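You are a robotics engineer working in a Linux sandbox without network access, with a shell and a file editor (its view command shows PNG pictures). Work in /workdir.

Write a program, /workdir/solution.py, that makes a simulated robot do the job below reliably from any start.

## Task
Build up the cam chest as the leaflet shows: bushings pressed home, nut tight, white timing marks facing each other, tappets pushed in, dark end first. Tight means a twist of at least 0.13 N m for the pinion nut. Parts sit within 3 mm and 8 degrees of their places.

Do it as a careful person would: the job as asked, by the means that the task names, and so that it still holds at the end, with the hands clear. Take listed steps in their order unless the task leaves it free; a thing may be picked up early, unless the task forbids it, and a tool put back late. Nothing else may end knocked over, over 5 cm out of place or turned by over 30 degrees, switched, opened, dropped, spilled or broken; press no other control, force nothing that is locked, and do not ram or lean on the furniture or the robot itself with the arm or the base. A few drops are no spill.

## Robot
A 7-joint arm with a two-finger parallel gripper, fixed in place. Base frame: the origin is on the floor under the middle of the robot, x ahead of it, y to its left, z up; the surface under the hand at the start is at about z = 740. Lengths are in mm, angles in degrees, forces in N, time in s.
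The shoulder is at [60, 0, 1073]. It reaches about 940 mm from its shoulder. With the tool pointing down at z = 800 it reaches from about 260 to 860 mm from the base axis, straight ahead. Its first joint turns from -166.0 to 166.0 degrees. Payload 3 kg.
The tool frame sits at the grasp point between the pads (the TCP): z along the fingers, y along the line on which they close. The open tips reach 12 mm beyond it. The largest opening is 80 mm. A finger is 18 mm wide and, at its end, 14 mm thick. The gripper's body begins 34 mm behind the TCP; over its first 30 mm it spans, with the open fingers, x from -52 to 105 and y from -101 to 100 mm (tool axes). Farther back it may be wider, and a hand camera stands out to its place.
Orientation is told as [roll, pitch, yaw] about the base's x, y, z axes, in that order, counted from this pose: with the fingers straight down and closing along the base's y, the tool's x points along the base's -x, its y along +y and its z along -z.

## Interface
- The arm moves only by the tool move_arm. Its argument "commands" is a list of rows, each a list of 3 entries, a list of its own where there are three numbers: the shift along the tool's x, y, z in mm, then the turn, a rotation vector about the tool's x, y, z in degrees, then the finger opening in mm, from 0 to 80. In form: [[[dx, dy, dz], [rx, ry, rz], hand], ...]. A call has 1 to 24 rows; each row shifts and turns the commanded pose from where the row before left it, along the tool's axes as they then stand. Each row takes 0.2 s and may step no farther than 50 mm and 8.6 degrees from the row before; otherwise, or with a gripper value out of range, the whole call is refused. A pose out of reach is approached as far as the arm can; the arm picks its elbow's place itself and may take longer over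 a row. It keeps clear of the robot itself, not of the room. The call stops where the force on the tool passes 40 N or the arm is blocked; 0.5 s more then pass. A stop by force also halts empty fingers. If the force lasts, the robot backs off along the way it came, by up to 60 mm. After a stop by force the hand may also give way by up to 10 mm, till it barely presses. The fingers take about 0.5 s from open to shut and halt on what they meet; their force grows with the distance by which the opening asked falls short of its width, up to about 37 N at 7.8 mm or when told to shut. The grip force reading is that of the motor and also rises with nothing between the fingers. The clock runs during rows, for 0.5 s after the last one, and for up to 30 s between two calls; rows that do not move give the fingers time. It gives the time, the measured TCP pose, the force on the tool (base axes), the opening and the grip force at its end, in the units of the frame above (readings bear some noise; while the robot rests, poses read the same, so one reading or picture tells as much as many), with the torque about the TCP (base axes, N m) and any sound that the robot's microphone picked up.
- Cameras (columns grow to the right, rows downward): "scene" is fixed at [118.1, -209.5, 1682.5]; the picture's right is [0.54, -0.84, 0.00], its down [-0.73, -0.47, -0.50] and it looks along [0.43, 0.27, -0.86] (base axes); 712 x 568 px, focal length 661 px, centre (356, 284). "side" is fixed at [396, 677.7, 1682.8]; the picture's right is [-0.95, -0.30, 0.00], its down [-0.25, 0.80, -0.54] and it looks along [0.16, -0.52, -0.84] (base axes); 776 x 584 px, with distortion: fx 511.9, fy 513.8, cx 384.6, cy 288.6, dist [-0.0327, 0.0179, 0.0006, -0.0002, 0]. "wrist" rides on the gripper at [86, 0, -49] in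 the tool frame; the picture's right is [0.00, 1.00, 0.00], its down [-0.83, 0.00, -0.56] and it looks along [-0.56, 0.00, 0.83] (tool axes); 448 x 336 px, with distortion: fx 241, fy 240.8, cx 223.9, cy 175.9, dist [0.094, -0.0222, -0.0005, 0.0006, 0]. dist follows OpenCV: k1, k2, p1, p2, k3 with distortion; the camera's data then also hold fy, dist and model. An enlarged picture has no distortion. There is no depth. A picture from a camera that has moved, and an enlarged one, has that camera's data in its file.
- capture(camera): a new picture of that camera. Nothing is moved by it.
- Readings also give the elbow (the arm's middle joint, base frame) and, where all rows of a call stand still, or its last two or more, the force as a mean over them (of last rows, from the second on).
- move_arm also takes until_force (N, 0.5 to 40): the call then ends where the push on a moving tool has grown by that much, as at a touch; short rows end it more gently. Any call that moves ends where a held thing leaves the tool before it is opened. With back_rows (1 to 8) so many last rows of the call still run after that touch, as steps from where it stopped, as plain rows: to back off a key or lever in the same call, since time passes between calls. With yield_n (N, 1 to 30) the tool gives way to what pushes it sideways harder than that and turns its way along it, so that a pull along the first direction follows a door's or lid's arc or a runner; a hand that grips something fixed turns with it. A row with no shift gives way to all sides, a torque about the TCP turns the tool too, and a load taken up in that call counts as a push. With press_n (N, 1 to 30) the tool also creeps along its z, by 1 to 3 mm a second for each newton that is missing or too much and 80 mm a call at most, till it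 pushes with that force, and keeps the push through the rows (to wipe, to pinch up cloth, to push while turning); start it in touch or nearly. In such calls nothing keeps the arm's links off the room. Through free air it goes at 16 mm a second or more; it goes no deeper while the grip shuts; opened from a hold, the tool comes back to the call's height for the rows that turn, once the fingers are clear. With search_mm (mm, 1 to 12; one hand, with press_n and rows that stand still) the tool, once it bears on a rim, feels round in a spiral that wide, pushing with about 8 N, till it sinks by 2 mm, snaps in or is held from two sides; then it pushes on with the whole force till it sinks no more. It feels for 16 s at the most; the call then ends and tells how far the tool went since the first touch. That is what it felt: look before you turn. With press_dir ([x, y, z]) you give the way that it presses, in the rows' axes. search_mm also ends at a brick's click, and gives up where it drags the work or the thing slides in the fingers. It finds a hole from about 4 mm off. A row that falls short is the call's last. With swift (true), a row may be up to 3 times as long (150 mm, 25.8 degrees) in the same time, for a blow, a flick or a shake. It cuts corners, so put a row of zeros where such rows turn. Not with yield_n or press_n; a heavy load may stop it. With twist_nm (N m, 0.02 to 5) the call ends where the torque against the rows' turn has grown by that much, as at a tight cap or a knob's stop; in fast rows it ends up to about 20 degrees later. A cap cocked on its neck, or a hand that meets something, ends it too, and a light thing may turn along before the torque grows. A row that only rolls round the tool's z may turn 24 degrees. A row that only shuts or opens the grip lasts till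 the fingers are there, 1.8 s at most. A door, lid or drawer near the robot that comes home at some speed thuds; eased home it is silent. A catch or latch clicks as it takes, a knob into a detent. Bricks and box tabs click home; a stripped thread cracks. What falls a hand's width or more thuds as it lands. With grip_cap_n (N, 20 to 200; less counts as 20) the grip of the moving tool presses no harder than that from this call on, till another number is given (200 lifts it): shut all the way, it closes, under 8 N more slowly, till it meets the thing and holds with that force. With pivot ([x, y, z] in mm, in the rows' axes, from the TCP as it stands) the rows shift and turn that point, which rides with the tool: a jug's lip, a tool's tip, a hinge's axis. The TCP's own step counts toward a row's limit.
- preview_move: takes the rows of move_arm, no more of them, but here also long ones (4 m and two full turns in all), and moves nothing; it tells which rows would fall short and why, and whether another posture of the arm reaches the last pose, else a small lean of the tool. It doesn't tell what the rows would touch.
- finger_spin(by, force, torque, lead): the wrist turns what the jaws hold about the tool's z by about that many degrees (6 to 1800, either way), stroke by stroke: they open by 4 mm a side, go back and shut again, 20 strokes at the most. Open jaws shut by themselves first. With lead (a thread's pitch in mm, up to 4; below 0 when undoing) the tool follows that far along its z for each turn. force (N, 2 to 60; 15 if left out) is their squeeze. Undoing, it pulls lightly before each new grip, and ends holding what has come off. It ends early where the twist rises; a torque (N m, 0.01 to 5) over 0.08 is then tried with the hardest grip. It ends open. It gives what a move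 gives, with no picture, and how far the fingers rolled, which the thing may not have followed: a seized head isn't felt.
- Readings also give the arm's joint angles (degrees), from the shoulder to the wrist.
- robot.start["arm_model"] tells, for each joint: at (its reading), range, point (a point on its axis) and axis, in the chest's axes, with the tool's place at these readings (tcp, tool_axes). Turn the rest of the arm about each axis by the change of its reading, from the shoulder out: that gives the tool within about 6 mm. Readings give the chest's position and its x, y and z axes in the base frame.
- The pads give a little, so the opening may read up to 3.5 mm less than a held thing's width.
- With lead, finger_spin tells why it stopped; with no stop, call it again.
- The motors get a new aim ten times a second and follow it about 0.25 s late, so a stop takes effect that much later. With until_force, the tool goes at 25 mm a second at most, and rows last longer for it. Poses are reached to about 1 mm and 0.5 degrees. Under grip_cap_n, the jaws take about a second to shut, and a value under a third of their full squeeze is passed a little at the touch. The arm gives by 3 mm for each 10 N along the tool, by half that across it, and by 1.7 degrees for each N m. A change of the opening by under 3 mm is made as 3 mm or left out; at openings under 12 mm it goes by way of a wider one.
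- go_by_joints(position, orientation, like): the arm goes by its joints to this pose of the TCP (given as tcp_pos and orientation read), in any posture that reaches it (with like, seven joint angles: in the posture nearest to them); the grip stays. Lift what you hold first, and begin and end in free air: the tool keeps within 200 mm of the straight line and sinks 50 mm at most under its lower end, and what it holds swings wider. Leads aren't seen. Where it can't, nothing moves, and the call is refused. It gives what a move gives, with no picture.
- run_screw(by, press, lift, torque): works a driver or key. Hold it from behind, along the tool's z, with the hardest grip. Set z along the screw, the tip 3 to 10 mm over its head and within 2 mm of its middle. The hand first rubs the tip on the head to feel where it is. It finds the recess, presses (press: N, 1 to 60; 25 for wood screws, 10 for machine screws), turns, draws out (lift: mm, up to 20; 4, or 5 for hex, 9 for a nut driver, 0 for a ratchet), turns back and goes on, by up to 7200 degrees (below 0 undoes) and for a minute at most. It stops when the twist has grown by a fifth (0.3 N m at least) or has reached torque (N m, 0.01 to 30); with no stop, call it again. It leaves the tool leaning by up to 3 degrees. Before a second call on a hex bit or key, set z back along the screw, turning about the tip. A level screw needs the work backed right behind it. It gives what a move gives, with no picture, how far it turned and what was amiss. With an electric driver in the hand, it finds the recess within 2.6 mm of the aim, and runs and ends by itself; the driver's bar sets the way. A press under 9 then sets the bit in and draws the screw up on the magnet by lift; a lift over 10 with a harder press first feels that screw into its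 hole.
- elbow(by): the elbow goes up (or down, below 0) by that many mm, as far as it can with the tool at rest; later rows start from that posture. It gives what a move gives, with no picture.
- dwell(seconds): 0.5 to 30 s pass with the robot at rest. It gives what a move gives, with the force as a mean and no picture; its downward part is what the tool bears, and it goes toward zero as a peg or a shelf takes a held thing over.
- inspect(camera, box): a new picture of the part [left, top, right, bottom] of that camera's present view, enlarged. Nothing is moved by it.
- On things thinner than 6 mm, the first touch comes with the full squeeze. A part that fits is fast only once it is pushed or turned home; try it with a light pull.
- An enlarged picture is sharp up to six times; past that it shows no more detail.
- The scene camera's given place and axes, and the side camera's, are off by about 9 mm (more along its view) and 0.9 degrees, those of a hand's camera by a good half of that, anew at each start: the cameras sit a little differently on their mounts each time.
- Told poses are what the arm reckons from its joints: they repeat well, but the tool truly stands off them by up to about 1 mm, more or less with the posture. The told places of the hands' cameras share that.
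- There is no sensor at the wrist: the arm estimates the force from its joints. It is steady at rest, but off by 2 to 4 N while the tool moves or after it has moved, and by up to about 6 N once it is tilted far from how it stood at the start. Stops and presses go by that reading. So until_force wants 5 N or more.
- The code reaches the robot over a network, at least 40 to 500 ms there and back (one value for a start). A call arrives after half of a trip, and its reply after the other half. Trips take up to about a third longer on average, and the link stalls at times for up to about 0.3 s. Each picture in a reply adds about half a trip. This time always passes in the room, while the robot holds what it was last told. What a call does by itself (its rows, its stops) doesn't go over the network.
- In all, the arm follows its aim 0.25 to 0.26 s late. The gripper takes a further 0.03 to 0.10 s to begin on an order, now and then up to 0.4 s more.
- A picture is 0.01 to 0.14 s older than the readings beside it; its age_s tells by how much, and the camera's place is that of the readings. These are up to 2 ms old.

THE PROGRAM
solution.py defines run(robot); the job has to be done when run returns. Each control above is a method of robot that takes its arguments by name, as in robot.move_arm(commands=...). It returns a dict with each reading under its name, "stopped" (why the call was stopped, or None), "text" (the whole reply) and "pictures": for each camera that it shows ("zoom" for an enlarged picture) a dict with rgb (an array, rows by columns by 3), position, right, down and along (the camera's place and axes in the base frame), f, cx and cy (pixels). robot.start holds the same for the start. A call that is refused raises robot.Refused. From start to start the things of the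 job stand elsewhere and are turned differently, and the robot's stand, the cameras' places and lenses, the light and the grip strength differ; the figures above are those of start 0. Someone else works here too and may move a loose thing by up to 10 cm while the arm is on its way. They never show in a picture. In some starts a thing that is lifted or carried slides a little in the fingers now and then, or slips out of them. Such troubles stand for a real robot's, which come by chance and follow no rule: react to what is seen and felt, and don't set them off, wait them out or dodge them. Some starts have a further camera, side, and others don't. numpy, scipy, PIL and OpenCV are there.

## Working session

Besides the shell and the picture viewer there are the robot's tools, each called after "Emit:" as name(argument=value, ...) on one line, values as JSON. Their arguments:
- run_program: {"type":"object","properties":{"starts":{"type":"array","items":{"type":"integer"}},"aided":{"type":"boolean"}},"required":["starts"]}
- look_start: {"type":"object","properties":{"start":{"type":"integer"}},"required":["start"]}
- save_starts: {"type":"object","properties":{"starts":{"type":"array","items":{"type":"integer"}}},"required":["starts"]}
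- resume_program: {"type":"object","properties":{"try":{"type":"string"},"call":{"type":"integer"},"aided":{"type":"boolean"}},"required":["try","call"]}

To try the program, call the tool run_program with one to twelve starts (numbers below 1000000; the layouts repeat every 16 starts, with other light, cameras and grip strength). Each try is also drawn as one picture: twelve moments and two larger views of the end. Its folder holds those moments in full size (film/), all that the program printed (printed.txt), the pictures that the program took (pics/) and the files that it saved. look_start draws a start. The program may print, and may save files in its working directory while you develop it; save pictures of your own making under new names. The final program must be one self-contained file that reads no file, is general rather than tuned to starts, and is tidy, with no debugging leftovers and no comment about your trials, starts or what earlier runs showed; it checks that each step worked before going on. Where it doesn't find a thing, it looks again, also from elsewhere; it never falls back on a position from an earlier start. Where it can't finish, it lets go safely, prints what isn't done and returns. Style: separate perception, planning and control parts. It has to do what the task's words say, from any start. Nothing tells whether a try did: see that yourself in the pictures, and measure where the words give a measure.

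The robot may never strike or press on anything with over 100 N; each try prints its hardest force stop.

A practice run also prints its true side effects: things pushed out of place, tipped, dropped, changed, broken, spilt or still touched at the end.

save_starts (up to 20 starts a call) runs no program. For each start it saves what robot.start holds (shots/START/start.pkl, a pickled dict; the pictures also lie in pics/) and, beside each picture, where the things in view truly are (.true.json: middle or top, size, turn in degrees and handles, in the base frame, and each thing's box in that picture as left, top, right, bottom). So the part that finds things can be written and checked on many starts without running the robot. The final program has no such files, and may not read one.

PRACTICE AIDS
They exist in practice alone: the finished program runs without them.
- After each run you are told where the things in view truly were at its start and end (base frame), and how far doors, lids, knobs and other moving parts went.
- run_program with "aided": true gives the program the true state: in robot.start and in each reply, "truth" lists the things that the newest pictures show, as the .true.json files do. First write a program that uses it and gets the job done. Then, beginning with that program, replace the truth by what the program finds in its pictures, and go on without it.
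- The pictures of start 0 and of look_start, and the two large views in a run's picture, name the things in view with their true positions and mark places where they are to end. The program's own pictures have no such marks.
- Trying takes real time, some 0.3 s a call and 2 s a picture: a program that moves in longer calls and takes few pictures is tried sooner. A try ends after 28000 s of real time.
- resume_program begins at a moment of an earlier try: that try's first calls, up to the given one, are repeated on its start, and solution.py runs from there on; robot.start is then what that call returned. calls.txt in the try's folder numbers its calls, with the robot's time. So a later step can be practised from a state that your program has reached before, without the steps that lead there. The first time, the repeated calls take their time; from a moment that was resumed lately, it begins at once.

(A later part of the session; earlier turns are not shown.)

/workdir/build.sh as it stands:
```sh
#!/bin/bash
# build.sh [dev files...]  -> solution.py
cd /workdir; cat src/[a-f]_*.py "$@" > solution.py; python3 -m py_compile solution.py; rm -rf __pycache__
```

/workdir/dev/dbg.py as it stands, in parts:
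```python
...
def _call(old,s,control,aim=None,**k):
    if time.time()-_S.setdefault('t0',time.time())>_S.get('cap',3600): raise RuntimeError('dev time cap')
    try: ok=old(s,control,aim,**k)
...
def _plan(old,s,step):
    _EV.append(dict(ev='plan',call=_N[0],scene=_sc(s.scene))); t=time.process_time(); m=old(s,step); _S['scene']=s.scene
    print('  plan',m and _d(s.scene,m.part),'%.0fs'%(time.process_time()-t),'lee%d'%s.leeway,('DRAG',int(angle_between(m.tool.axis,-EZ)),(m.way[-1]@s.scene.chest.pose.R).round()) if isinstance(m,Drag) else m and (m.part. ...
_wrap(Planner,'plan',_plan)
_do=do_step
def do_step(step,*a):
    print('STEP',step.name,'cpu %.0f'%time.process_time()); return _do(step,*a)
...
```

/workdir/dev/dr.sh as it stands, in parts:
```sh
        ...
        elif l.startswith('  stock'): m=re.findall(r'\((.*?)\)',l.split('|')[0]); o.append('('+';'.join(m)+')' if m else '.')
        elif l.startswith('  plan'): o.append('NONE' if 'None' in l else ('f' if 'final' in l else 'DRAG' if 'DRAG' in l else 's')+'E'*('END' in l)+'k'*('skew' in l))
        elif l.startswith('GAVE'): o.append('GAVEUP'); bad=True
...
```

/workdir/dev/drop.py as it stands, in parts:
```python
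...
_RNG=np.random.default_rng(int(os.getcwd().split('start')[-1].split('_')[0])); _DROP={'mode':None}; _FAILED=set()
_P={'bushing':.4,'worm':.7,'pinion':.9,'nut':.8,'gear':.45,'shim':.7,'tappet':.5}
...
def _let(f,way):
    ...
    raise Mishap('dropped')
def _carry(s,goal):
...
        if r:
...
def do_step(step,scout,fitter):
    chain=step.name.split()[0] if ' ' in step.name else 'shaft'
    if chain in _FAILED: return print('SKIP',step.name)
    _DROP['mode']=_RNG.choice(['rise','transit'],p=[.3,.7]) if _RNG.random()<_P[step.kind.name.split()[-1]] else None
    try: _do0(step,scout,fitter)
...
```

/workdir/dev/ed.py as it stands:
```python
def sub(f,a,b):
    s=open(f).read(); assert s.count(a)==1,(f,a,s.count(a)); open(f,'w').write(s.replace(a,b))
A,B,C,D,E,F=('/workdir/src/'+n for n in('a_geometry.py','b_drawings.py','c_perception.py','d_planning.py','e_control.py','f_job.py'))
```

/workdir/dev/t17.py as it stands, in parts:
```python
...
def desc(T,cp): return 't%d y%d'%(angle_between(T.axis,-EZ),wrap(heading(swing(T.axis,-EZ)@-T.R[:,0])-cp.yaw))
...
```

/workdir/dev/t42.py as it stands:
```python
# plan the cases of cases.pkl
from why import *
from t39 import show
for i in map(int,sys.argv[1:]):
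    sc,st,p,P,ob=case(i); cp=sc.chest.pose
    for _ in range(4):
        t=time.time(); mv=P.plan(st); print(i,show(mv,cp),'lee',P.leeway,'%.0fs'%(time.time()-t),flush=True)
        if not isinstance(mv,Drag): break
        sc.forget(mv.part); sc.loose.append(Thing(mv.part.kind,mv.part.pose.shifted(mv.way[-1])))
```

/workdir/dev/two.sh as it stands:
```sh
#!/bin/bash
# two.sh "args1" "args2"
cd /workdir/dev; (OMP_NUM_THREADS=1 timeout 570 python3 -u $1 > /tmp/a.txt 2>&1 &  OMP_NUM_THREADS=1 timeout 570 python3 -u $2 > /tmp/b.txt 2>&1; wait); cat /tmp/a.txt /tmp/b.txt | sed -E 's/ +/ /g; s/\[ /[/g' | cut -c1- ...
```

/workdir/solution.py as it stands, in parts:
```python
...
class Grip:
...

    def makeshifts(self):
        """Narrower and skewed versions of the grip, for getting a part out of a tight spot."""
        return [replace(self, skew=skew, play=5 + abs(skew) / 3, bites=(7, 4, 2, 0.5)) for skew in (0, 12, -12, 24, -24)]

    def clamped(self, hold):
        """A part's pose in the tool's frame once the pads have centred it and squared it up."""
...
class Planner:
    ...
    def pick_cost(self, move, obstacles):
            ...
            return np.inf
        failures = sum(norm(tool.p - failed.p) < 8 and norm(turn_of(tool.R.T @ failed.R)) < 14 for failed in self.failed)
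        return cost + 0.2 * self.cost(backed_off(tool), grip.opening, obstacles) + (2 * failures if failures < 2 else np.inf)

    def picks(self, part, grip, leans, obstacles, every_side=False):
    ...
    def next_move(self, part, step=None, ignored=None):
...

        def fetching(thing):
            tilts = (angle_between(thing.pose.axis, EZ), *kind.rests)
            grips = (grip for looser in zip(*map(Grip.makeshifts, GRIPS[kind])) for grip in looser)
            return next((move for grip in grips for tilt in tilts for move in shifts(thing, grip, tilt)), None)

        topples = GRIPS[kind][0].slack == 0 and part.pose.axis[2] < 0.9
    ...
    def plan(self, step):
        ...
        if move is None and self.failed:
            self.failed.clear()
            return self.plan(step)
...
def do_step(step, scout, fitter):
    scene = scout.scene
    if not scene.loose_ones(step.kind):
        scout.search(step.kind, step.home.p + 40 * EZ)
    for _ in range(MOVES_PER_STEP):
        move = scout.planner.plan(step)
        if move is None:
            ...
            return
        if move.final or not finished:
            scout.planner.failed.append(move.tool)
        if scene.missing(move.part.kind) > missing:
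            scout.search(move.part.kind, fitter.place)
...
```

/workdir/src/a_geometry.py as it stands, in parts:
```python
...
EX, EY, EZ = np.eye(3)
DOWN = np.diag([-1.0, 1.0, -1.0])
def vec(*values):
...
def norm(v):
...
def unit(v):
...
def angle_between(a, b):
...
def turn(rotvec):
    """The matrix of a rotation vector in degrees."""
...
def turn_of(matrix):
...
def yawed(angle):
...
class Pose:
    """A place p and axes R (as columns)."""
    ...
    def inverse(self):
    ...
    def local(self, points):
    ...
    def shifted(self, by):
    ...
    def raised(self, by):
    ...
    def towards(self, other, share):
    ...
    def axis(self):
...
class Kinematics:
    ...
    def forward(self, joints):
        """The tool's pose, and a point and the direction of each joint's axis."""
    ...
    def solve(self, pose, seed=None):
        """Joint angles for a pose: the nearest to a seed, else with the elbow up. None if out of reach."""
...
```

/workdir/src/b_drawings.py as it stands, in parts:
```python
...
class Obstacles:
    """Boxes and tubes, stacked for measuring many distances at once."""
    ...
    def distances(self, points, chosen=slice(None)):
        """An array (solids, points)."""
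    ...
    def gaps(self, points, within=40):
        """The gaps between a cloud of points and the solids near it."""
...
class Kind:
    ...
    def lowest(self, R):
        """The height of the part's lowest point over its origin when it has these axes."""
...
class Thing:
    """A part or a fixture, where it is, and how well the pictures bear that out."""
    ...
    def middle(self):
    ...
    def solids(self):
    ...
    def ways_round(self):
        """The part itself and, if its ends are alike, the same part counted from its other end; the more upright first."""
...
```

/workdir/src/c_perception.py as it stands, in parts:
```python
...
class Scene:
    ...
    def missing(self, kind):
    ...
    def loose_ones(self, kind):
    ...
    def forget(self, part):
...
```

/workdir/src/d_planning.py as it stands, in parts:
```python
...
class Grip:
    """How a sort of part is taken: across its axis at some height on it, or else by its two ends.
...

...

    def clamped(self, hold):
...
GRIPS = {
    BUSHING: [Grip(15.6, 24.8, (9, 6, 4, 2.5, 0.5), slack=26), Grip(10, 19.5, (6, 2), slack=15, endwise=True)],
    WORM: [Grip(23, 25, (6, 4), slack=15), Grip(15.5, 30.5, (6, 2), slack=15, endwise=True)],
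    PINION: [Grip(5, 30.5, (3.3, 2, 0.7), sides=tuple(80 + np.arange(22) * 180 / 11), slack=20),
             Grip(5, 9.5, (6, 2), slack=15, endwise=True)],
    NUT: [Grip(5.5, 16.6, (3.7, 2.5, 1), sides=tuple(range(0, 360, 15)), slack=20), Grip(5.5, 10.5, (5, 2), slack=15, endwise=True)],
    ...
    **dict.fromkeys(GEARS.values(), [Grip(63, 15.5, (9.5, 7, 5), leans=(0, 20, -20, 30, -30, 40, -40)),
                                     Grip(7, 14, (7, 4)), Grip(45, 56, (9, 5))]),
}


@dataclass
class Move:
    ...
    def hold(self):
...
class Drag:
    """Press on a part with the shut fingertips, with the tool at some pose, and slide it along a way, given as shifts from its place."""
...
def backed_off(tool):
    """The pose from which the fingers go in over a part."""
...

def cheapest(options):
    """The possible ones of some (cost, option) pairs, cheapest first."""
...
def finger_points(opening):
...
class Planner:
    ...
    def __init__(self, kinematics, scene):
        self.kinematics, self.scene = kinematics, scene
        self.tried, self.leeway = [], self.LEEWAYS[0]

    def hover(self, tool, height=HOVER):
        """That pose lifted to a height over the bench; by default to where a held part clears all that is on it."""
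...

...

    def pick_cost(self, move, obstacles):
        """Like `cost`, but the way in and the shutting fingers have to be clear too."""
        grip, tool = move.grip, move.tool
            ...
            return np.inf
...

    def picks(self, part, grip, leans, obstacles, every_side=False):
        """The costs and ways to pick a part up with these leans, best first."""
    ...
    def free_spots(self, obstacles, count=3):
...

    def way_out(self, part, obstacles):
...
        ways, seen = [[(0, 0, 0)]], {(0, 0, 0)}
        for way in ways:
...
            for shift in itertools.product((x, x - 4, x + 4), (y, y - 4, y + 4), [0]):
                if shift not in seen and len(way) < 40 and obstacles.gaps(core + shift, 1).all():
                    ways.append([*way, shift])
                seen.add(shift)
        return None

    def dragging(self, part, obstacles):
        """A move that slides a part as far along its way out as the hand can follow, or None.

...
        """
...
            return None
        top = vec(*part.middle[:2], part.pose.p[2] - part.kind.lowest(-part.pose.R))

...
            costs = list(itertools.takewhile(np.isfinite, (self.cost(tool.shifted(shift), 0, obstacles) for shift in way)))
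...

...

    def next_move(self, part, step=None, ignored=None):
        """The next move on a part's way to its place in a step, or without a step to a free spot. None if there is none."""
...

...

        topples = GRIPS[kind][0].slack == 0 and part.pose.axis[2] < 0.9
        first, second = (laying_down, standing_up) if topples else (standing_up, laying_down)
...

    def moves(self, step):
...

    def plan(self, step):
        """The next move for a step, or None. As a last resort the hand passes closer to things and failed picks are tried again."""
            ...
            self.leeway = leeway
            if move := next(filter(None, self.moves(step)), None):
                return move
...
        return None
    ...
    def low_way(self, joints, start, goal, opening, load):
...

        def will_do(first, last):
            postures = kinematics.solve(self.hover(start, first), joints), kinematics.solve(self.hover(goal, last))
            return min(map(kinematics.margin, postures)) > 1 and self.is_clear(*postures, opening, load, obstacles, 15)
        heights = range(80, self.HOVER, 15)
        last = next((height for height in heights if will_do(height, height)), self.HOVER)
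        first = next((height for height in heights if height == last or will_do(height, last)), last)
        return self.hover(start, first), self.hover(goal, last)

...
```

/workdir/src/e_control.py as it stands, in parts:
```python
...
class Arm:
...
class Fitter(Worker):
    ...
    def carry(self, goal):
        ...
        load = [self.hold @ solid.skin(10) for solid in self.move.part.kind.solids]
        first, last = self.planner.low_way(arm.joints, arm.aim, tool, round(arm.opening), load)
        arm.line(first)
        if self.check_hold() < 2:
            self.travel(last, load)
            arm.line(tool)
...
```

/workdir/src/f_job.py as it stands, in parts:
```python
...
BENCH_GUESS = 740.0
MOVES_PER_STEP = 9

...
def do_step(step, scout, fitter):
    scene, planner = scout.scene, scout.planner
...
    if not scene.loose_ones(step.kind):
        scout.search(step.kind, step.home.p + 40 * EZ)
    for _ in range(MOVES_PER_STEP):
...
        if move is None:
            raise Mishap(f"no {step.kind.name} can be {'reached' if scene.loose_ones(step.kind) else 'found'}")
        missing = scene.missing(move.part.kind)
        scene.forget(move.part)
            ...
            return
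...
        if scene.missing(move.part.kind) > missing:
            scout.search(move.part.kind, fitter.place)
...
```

```bash
cd /workdir/dev; cat > e.py <<'EOF'
from ed import *
s=open(D).read(); a=s.index('    def touches(self'); b=s.index('    def next_move(')
s=s[:a]+'''    def way_out(self, part, obstacles):
        """The shortest way on which a part can slide to where it is easily gripped, as shifts from its place. None if there is none."""
        skin, grip = np.vstack([solid.skin(4) for solid in part.solids]), GRIPS[part.kind][0]
        core = skin + 0.08 * (part.middle - skin) + 1.5 * EZ
        core = np.vstack([part.middle, core[obstacles.distances(core).min(0) > 0.5]])
        ways, seen = [[(0, 0, 0)]], {(0, 0, 0)}
        for way in ways:
            (x, y, _), slid = way[-1], replace(part, pose=part.pose.shifted(way[-1]))
            if len(way) > 2 and x % 8 == y % 8 == 0 and self.picks(slid, grip, [-angle_between(part.pose.axis, EZ)], obstacles):
                return np.array([*way[:-2:2], way[-1]], float)
            for shift in itertools.product((x, x - 4, x + 4), (y, y - 4, y + 4), [0]):
                if shift not in seen and len(way) < 40 and obstacles.gaps(core + shift, 1).all():
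                    ways.append([*way, shift])
                seen.add(shift)
        return None

    def dragging(self, part, obstacles):
        """A move that slides a part as far along its way out as the hand can follow, or None.

        The hand's tilt, its yaw and the spot on which its lowest corner bears are drawn by lot and then varied for the better.
        """
        way, lot = self.way_out(part, obstacles), np.random.default_rng(0)
        if way is None:
            return None
        top = vec(*part.middle[:2], part.pose.p[2] - part.kind.lowest(-part.pose.R))

        def rated(choice):
            R = turn(55 * vec(*choice[:2], 0)) @ yawed(180 * choice[2]) @ DOWN
            tips, aside = finger_points(0) @ R.T, vec(*choice[3:], 0) / max(1, norm(choice[3:]))
            tool = Pose(top + part.kind.face[0] * aside - tips[tips[:, 2].argmin()], R)
            costs = list(itertools.takewhile(np.isfinite, (self.cost(tool.shifted(shift), 0, obstacles) for shift in way)))
            cost = max(costs, default=np.inf) + 4 * norm(aside) + self.repeat_cost(tool) - 30 * len(costs) / len(way)
            return cost, choice, Drag(part, tool, way[:len(costs)])

        drawn = (option for option in map(rated, lot.uniform(-1, 1, (15000, 5))) if option[0] < np.inf)
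        options = cheapest(itertools.islice(drawn, 20))
        for count in range(300 if options else 0):
            options = cheapest([*options, rated(options[count % min(4, len(options))][1] + lot.normal(0, (0.07, 0.07, 0.03, 0.2, 0.2)))])
        return next((drag for _, _, drag in options if len(drag.way) > 1), None)

'''+s[b:]; open(D,'w').write(s)
sub(D,'''        failures = sum(norm(tool.p - failed.p) < 8 and norm(turn_of(tool.R.T @ failed.R)) < 14 for failed in self.failed)
        return cost + 0.2 * self.cost(backed_off(tool), grip.opening, obstacles) + (2 * failures if failures < 2 else np.inf)
''','''        return cost + 0.2 * self.cost(backed_off(tool), grip.opening, obstacles) + self.repeat_cost(tool)
''')
sub(D,'''    def pick_cost(self, move, obstacles):
        """Like `cost`, but the way in and the shutting fingers have to be clear too, and picks that have failed count against it."""''','''    def repeat_cost(self, tool):
        """What counts against a pose with which a part has been tried before."""
        repeats = sum(norm(tool.p - tried.p) < 8 and norm(turn_of(tool.R.T @ tried.R)) < 14 for tried in self.tried)
        return 2 * repeats if repeats < 2 else np.inf

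    def pick_cost(self, move, obstacles):
        """Like `cost`, but the way in and the shutting fingers have to be clear too."""''')
sub(D,'self.failed, self.leeway =','self.tried, self.leeway =')
sub(D,'self.failed.clear()','self.tried.clear()')
sub(D,'''        def fetching(thing):
            tilts = (angle_between(thing.pose.axis, EZ), *kind.rests)
            grips = (grip for looser in zip(*map(Grip.makeshifts, GRIPS[kind])) for grip in looser)
            return next((move for grip in grips for tilt in tilts for move in shifts(thing, grip, tilt)), None)
''','''        def fetching(*makeshifts):
            grips = (grip.makeshift(skew, aside) for skew, aside in makeshifts for grip in GRIPS[kind])
            tilts = (angle_between(part.pose.axis, EZ), *kind.rests)
            return next((move for grip in grips for tilt in tilts for move in shifts(part, grip, tilt)), None)
''')
sub(D,'''        return self.fitting(part, step, obstacles) or first(part) or second(part) or fetching(part) or self.dragging(part, obstacles)
''','''        return (self.fitting(part, step, obstacles) or first(part) or second(part) or fetching((0, 0))
                or self.dragging(part, obstacles) or fetching((0, 6), (0, -6), (12, 0), (-12, 0), (24, 0), (-24, 0)))
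''')
sub(D,'''    def makeshifts(self):
        """Narrower, off-centre and skewed versions of the grip, for getting a part out of a tight spot."""
        return [replace(self, skew=skew, aside=aside, play=5 + abs(skew) / 3, bites=(7, 4, 2, 0.5, -0.4))
                for skew, aside in ((0, 0), (0, 6), (0, -6), (12, 0), (-12, 0), (24, 0), (-24, 0))]
''','''    def makeshift(self, skew, aside):
        """A narrower version of the grip, for getting a part out of a tight spot."""
        return replace(self, skew=skew, aside=aside, play=5 + abs(skew) / 3, bites=(7, 4, 2, 0.5, -0.4))
''')
sub(F,'''    scene = scout.scene
    if not scene''','''    scene, planner = scout.scene, scout.planner
    planner.tried.clear()
    if not scene''')
sub(F,'scout.planner.plan(step)','planner.plan(step)')
sub(F,'''        if move.final or not finished:
            scout.planner.failed.append(move.tool)
''','''        planner.tried.append(move.tool)
''')
sub('dbg.py',"""%(time.process_time()-t),m and (m.part.kind.name,""","""%(time.process_time()-t),'lee%d'%s.leeway,('DRAG',int(angle_between(m.tool.axis,-EZ)),(m.way[-1]@s.scene.chest.pose.R).round()) if isinstance(m,Drag) else m and (m.part.kind.name,""")
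sub('dbg.py',"(' h%d skew%d'%(m.grip.height,m.grip.skew))","(' h%d skew%d as%d'%(m.grip.height,m.grip.skew,m.grip.aside))")
sub('dr.sh',"('f' if 'final' in l else 's')","('f' if 'final' in l else 'DRAG' if 'DRAG' in l else 's')")
s=open('drop.py').read(); a=s.index('def _rise(s)'); b=s.index('def do_step')
s=s[:a]+'''def _carry(s,goal):
    if _DROP['mode']:
        a=s.arm; tool=goal.raised(25)@s.hold.inverse(); load=[s.hold@x.skin(10) for x in s.move.part.kind.solids]
        first,last=s.planner.low_way(a.joints,a.aim,tool,round(a.opening),load)
        if _DROP['mode']=='rise': a.line(a.aim.towards(first,min(1,_RNG.random()*1.6))); _let(s,2*EZ)
        a.line(first); r=s.planner.route(a.joints,last,round(a.opening),load)
        if r:
            u=min(1,_RNG.random()*1.08); q=a.joints+(r[0][1]-a.joints)*(3*u*u-2*u**3); way=unit((r[0][0].p-a.pose.p)*(1,1,0))*80*u*(1-u)
            a.jump(s.planner.kinematics.forward(q)[0],q); _let(s,way+3*EZ*(u<1))
    return _carry0(s,goal)
Fitter.carry=_carry
'''+s[b:]; s=s.replace("_rise0,_carry0,_do0=Worker.rise,Fitter.carry,do_step","_carry0,_do0=Fitter.carry,do_step").replace("p=[.35,.65]","p=[.3,.7]").replace("'shim':.55","'shim':.7"); open('drop.py','w').write(s)
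EOF
python3 e.py; ./two.sh "t42.py 1 2 5 6" "t42.py 4 7"
```

```text
1 DRAG shim[2. -183. 2.] tilt28 zloc[0.48 0. -0.87] by [40. -24. 0.] lee 6 14s
1 fit shim[42. -207. 2.] tilt0 sk0 as0 bite0.5 lee 6 0s
2 DRAG bush[42. 105. 51.] tilt5 zloc[0.1 0.01 -1. ] by [0. -24. -0.] lee 6 11s
2 stage bush[42. 81. 51.] tilt13 sk0 as0 bite4.0 lee 6 4s
5 DRAG pini[36. -105. 45.] tilt12 zloc[0.16 -0.14 -0.98] by [16. 32. -0.] lee 6 14s
5 fit pini[52. -73. 45.] tilt0 sk0 as0 bite2.0 lee 6 0s
6 stage shim[25. -164. 5.] tilt20 sk0 as6 bite-0.4 lee 6 34s
4 DRAG shim[63. -274. 8.] tilt3 zloc[-0.01 -0.06 -1. ] by [6. -6. -0.] lee 6 6s
4 stage shim[69. -280. 8.] tilt7 sk0 as0 bite0.5 lee 6 5s
7 DRAG shim[38. -41. 41.] tilt30 zloc[0.51 0.02 -0.86] by [24. 24. -0.] lee 3 169s
7 stage shim[62. -17. 41.] tilt5 sk0 as0 bite-0.4 lee 6 26s
```

```bash
cd /workdir/dev; cat > e.py <<'EOF'
from ed import *
sub(D,'''        skin, grip = np.vstack([solid.skin(4) for solid in part.solids]), GRIPS[part.kind][0]
        core = skin + 0.08 * (part.middle - skin) + 1.5 * EZ
        core = np.vstack([part.middle, core[obstacles.distances(core).min(0) > 0.5]])
''','''        kind, skin = part.kind, np.vstack([solid.skin(4) for solid in part.solids])
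        tilt = min((*kind.rests, 180), key=lambda rest: abs(rest - angle_between(part.pose.axis, EZ)))
        lying, core = settled(kind, part.pose.raised(0.5), tilt), skin + 0.08 * (part.middle - skin) + 1.5 * EZ
        core = np.vstack([part.middle + EZ, core[obstacles.distances(core).min(0) > 2]])
''')
sub(D,'''            (x, y, _), slid = way[-1], replace(part, pose=part.pose.shifted(way[-1]))
            if len(way) > 2 and x % 8 == y % 8 == 0 and self.picks(slid, grip, [-angle_between(part.pose.axis, EZ)], obstacles):
''','''            (x, y, _), slid = way[-1], Thing(kind, lying.shifted(way[-1]))
            if len(way) > 3 and x % 8 == y % 8 == 0 and self.picks(slid, GRIPS[kind][0], [-tilt], obstacles):
''')
sub(F,'''    if not scene.loose_ones(step.kind):
        scout.search(step.kind, step.home.p + 40 * EZ)
    for _ in range(MOVES_PER_STEP):
        move = planner.plan(step)
        if move is None:
            raise Mishap(f"no {step.kind.name} can be {'reached' if scene.loose_ones(step.kind) else 'found'}")
''','''    for _ in range(MOVES_PER_STEP):
        move = planner.plan(step) or plan_afresh(step, scout)
''')
sub(F,'''def do_step(''','''def plan_afresh(step, scout):
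    """A move for a step, after a new look at all the parts that could serve for it."""
    scene, kind = scout.scene, step.kind
    for part in scene.loose_ones(kind):
        scene.forget(part)
        scout.search(kind, part.middle)
    if scene.missing(kind):
        scout.search(kind, step.home.p + 40 * EZ)
    if move := scout.planner.plan(step):
        return move
    raise Mishap(f"no {kind.name} can be {'reached' if scene.loose_ones(kind) else 'found'}")


def do_step(''')
sub(F,'MOVES_PER_STEP = 9','MOVES_PER_STEP = 12')
EOF
python3 e.py; ./two.sh "t42.py 6 4" "t17.py 0 9"; cd ..; sed -i "s/_S.get('cap',3600)/_S.get('cap',4500)/" dev/dbg.py; ./build.sh dev/drop.py dev/dbg.py; python3 dev/lint.py
```

```text
6 stage shim[25. -164. 5.] tilt20 sk0 as6 bite-0.4 lee 6 39s
4 DRAG shim[63. -274. 8.] tilt9 zloc[-0.14 -0.07 -0.99] by [11. -11. -0.] lee 6 7s
4 stage shim[75. -286. 8.] tilt7 sk0 as0 bite4.0 lee 6 6s
Traceback (most recent call last):
 File "/workdir/dev/t17.py", line 11, in <module>
 sc.forget(mv.part); lean=heading(mv.hold.axis[[2,0]]*(-1,1))
 ^^^^^^^
AttributeError: 'Drag' object has no attribute 'hold'
undefined set()
unused {None, 'run'}
unknown attrs {'inspect', 'uniform', 'as_euler', 'from_euler', 'Refused', 'from_matrix', 'normal', 'maximum_filter', 'gaussian_filter1d', 'eigvals', 'as_matrix', 'default_rng', 'as_rotvec'}
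long [1080, 1208, 1367, 1399, 1425, 1462, 1531] lines 2174
```

```bash
cd /workdir/dev; cat > e.py <<'EOF'
from ed import *
s=open(D).read(); a=s.index('    def next_move('); b=s.index('    def plan(self')
s=s[:a]+'''    def shifts(self, part, grip, tilts, obstacles):
        """Moves that take a part with that grip and put it on a free spot with one of these tilts, best first."""
        leans, spots = (90, -90) if grip.endwise else range(-180, 180, 15 if grip.skew else 5), self.free_spots(obstacles)
        picks = cheapest(pick for way in part.ways_round() for pick in self.picks(way, grip, leans, obstacles))
        for tilt in tilts:
            options = ([(cost + more, shift) for more, shift in self.put_downs(move, tilt, spots, obstacles)] for cost, move in picks)
            yield from (move for _, move in cheapest(sum(itertools.islice(filter(None, options), 5), [])))

    def fetching(self, part, makeshifts, obstacles):
        """A move that brings a part to a free spot anyhow, or None."""
        grips = (grip.makeshift(skew, aside) for skew, aside in makeshifts for grip in GRIPS[part.kind])
        tilts = (angle_between(part.pose.axis, EZ), *part.kind.rests)
        return first(move for grip in grips for move in self.shifts(part, grip, tilts, obstacles))

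    def staging(self, part, step, obstacles):
        """A move that puts a part on a free spot, so that it is nearer to being fitted in a step, or None."""
        kind, grips = part.kind, GRIPS[part.kind]

        def standing_up(thing):
            return first(self.shifts(thing, grips[0], kind.rests[:1], obstacles))

        def laying_down(thing):
            for move in (move for grip in grips for move in itertools.islice(self.shifts(thing, grip, kind.rests[-1:], obstacles), 8)):
                laid = Thing(kind, settled(kind, move.target, move.tilt))
                if step and self.fitting(laid, step, obstacles) or standing_up(laid):
                    return move
            return None

        topples = grips[0].slack == 0 and part.pose.axis[2] < 0.9
        ways = (laying_down, standing_up) if topples else (standing_up, laying_down)
        return first(way(part) for way in ways) or self.fetching(part, MAKESHIFTS[:1], obstacles)

    def moves(self, step):
        """Moves for a step, from the plainest to the most awkward, or None for each that is impossible.

        What has fallen into the chest comes first.
        """
        def all_but(*parts):
            return Obstacles(self.scene.solids(but=parts))

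        fallen = list(filter(self.scene.is_in_chest, self.scene.loose))
        yield from (self.staging(part, None, all_but(part)) for part in fallen if part.kind is not step.kind)
        parts = [part for part in fallen if part.kind is step.kind] or self.scene.loose_ones(step.kind)
        parts.sort(key=lambda part: norm(part.middle - self.kinematics.shoulder))
        yield from (self.fitting(part, step, all_but(part)) for part in parts)
        yield from (self.staging(part, step, all_but(part)) for part in parts)
        for part in parts:
            for other in sorted(self.scene.loose, key=lambda other: norm(other.middle - part.middle))[1:4]:
                if norm(other.middle - part.middle) < 170 and self.staging(part, step, all_but(part, other)):
                    yield self.staging(other, None, all_but(other))
        yield from (self.dragging(part, all_but(part)) for part in parts)
        yield from (self.fetching(part, MAKESHIFTS[1:], all_but(part)) for part in parts)

'''+s[b:]; open(D,'w').write(s)
sub(D,'''def cheapest(options):''','''def first(options):
    """The first option that isn't None, if any."""
    return next(filter(None, options), None)


def cheapest(options):''')
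sub(D,'next(filter(None, self.moves(step)), None)','first(self.moves(step))')
sub(D,'''Grip(45, 56, (9, 5))]),
}
''','''Grip(45, 56, (9, 5))]),
}
MAKESHIFTS = [(0, 0), (0, 6), (0, -6), (12, 0), (-12, 0), (24, 0), (-24, 0)]
''')
sub(D,'''        def will_do(first, last):
            postures = kinematics.solve(self.hover(start, first), joints), kinematics.solve(self.hover(goal, last))''','''        def will_do(outset, arrival):
            postures = kinematics.solve(self.hover(start, outset), joints), kinematics.solve(self.hover(goal, arrival))''')
sub(D,'''        last = next((height for height in heights if will_do(height, height)), self.HOVER)
        first = next((height for height in heights if height == last or will_do(height, last)), last)
        return self.hover(start, first), self.hover(goal, last)''','''        arrival = next((height for height in heights if will_do(height, height)), self.HOVER)
        outset = next((height for height in heights if will_do(height, arrival)), arrival)
        return self.hover(start, outset), self.hover(goal, arrival)''')
sub(E,'''        first, last = self.planner.low_way(arm.joints, arm.aim, tool, round(arm.opening), load)
        arm.line(first)
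        if self.check_hold() < 2:
            self.travel(last, load)''','''        outset, arrival = self.planner.low_way(arm.joints, arm.aim, tool, round(arm.opening), load)
        arm.line(outset)
        if self.check_hold() < 2:
            self.travel(arrival, load)''')
sub('t17.py','''            sc.forget(mv.part); lean''','''            if isinstance(mv,Drag): sc.forget(mv.part); sc.loose.append(Thing(mv.part.kind,mv.part.pose.shifted(mv.way[-1]))); log+=['DRAG',cp.local(mv.part.middle).round(),mv.way[-1],desc(mv.tool,cp)]; continue
            sc.forget(mv.part); lean''')
EOF
python3 e.py; ./two.sh "t17.py 0 1 2 3 4 5 6 7" "t17.py 8 9 10 11 12 13 14 15" | cut -c1-330
```

```text
 0 blue bushing gree[100. 302.] t0[t0 y-171 lean0 bite9.5 -> t0 y0 [-170. 410.] t0] bush[234. 395.] t0[t39 y-155 lean40 bite4.0 -> t39 y-89 [-170. -110.] t0] bush[-170. -110.] t0[t0 y-7 lean0 bite4.0 
L 0 moves 22 cpu 45
L 1 moves 20 cpu 20
 2 blue bushing bush[156. 398.] t0[t9 y-142 lean10 bite9.0 -> t9 y120 [-170. 410.] t0] bush[-170. 410.] t0[t0 y-3 lean0 bite4.0 -> t0 y23 ] 10.8s
L 2 moves 21 cpu 29
L 3 moves 20 cpu 21
L 4 moves 20 cpu 23
 5 blue bushing bush[234. 429.] t0[t10 y-155 lean10 bite9.0 -> t10 y0 [-150. 390.] t0] bush[-150. 390.] t0[t0 y-1 lean0 bite4.0 -> t0 y23 ] 13.6s
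 5 red tappet tapp[-45. -206.] t90[t9 y0 lean90 bite8.0 -> t0 y-22 ] 0.1s
L 5 moves 21 cpu 34
 6 red tappet tapp[-45. -206.] t89[t10 y0 lean90 bite8.0 -> t0 y-22 ] 0.1s
L 6 moves 20 cpu 21
 7 nut nut[252. -259.] t0[t4 y134 lean5 bite3.7 -> t4 y0 [-170. 310.] t0] nut[-170. 310.] t0[t0 y0 lean0 bite3.7 -> t0 y75 ] 8.6s
 7 blue tappet tapp[-120. -111.] t90[t10 y-32 lean90 bite8.0 -> t0 y22 ] 0.1s
L 7 moves 21 cpu 28
 8 green bushing bush[187. 398.] t0[t4 y-155 lean5 bite9.0 -> t4 y59 [-190. 370.] t0] bush[-190. 370.] t0[t0 y55 lean0 bite4.0 -> t0 y10 ] 14.7s
 8 red tappet tapp[-45. -206.] t89[t9 y0 lean90 bite8.0 -> t0 y-22 ] 0.1s
L 8 moves 22 cpu 38
 9 red tappet tapp[-38. -227.] t90[t10 y-1 lean90 bite8.0 -> t0 y-22 ] 0.2s
 9 green tappet tapp[-37. -181.] t90[t20 y-1 lean90 bite8.0 -> t0 y22 ] 0.1s
L 9 moves 20 cpu 23
L 10 moves 19 cpu 17
 11 worm ENDworm[130. -151.] t90[t0 y155 lean4 bite2.0 -> t0 y-29 [-162. 423.] t90] worm[-170. 410.] t90[t30 y-119 lean60 bite6.0 -> t53 y150 [-171. 411.] t5] worm[-171. 411.] t0[t0 y-18 lean0 bite6.0
L 11 moves 23 cpu 30
 12 red tappet tapp[-62. -176.] t90[t9 y0 lean90 bite8.0 -> t0 y-22 ] 0.1s
L 12 moves 20 cpu 22
 13 blue bushing bush[211. 153.] t0[t9 y-44 lean-10 bite9.0 -> t9 y0 [-130. -330.] t0] bush[-130. -330.] t0[t0 y2 lean0 bite4.0 -> t0 y28 ] 9.7s
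 13 red tappet tapp[-37. -210.] t89[t9 y0 lean90 bite5.5 -> t0 y-22 ] 0.1s
L 13 moves 22 cpu 33
L 14 moves 21 cpu 21
 15 blue bushing bush[131. 422.] t180[t24 y-49 lean155 bite0.5 -> t50 y150 [-178. 295.] t104] bush[-170. 290.] t78[t27 y-29 lean-50 bite9.0 -> t32 y60 [-172. 287.] t17] bush[-172. 287.] t0[t0 y19 lean
L 15 moves 22 cpu 39
```

```bash
cd /workdir; ./build.sh dev/drop.py dev/dbg.py; python3 dev/lint.py | head -2
```

```text
undefined set()
unused {None, 'run'}
```

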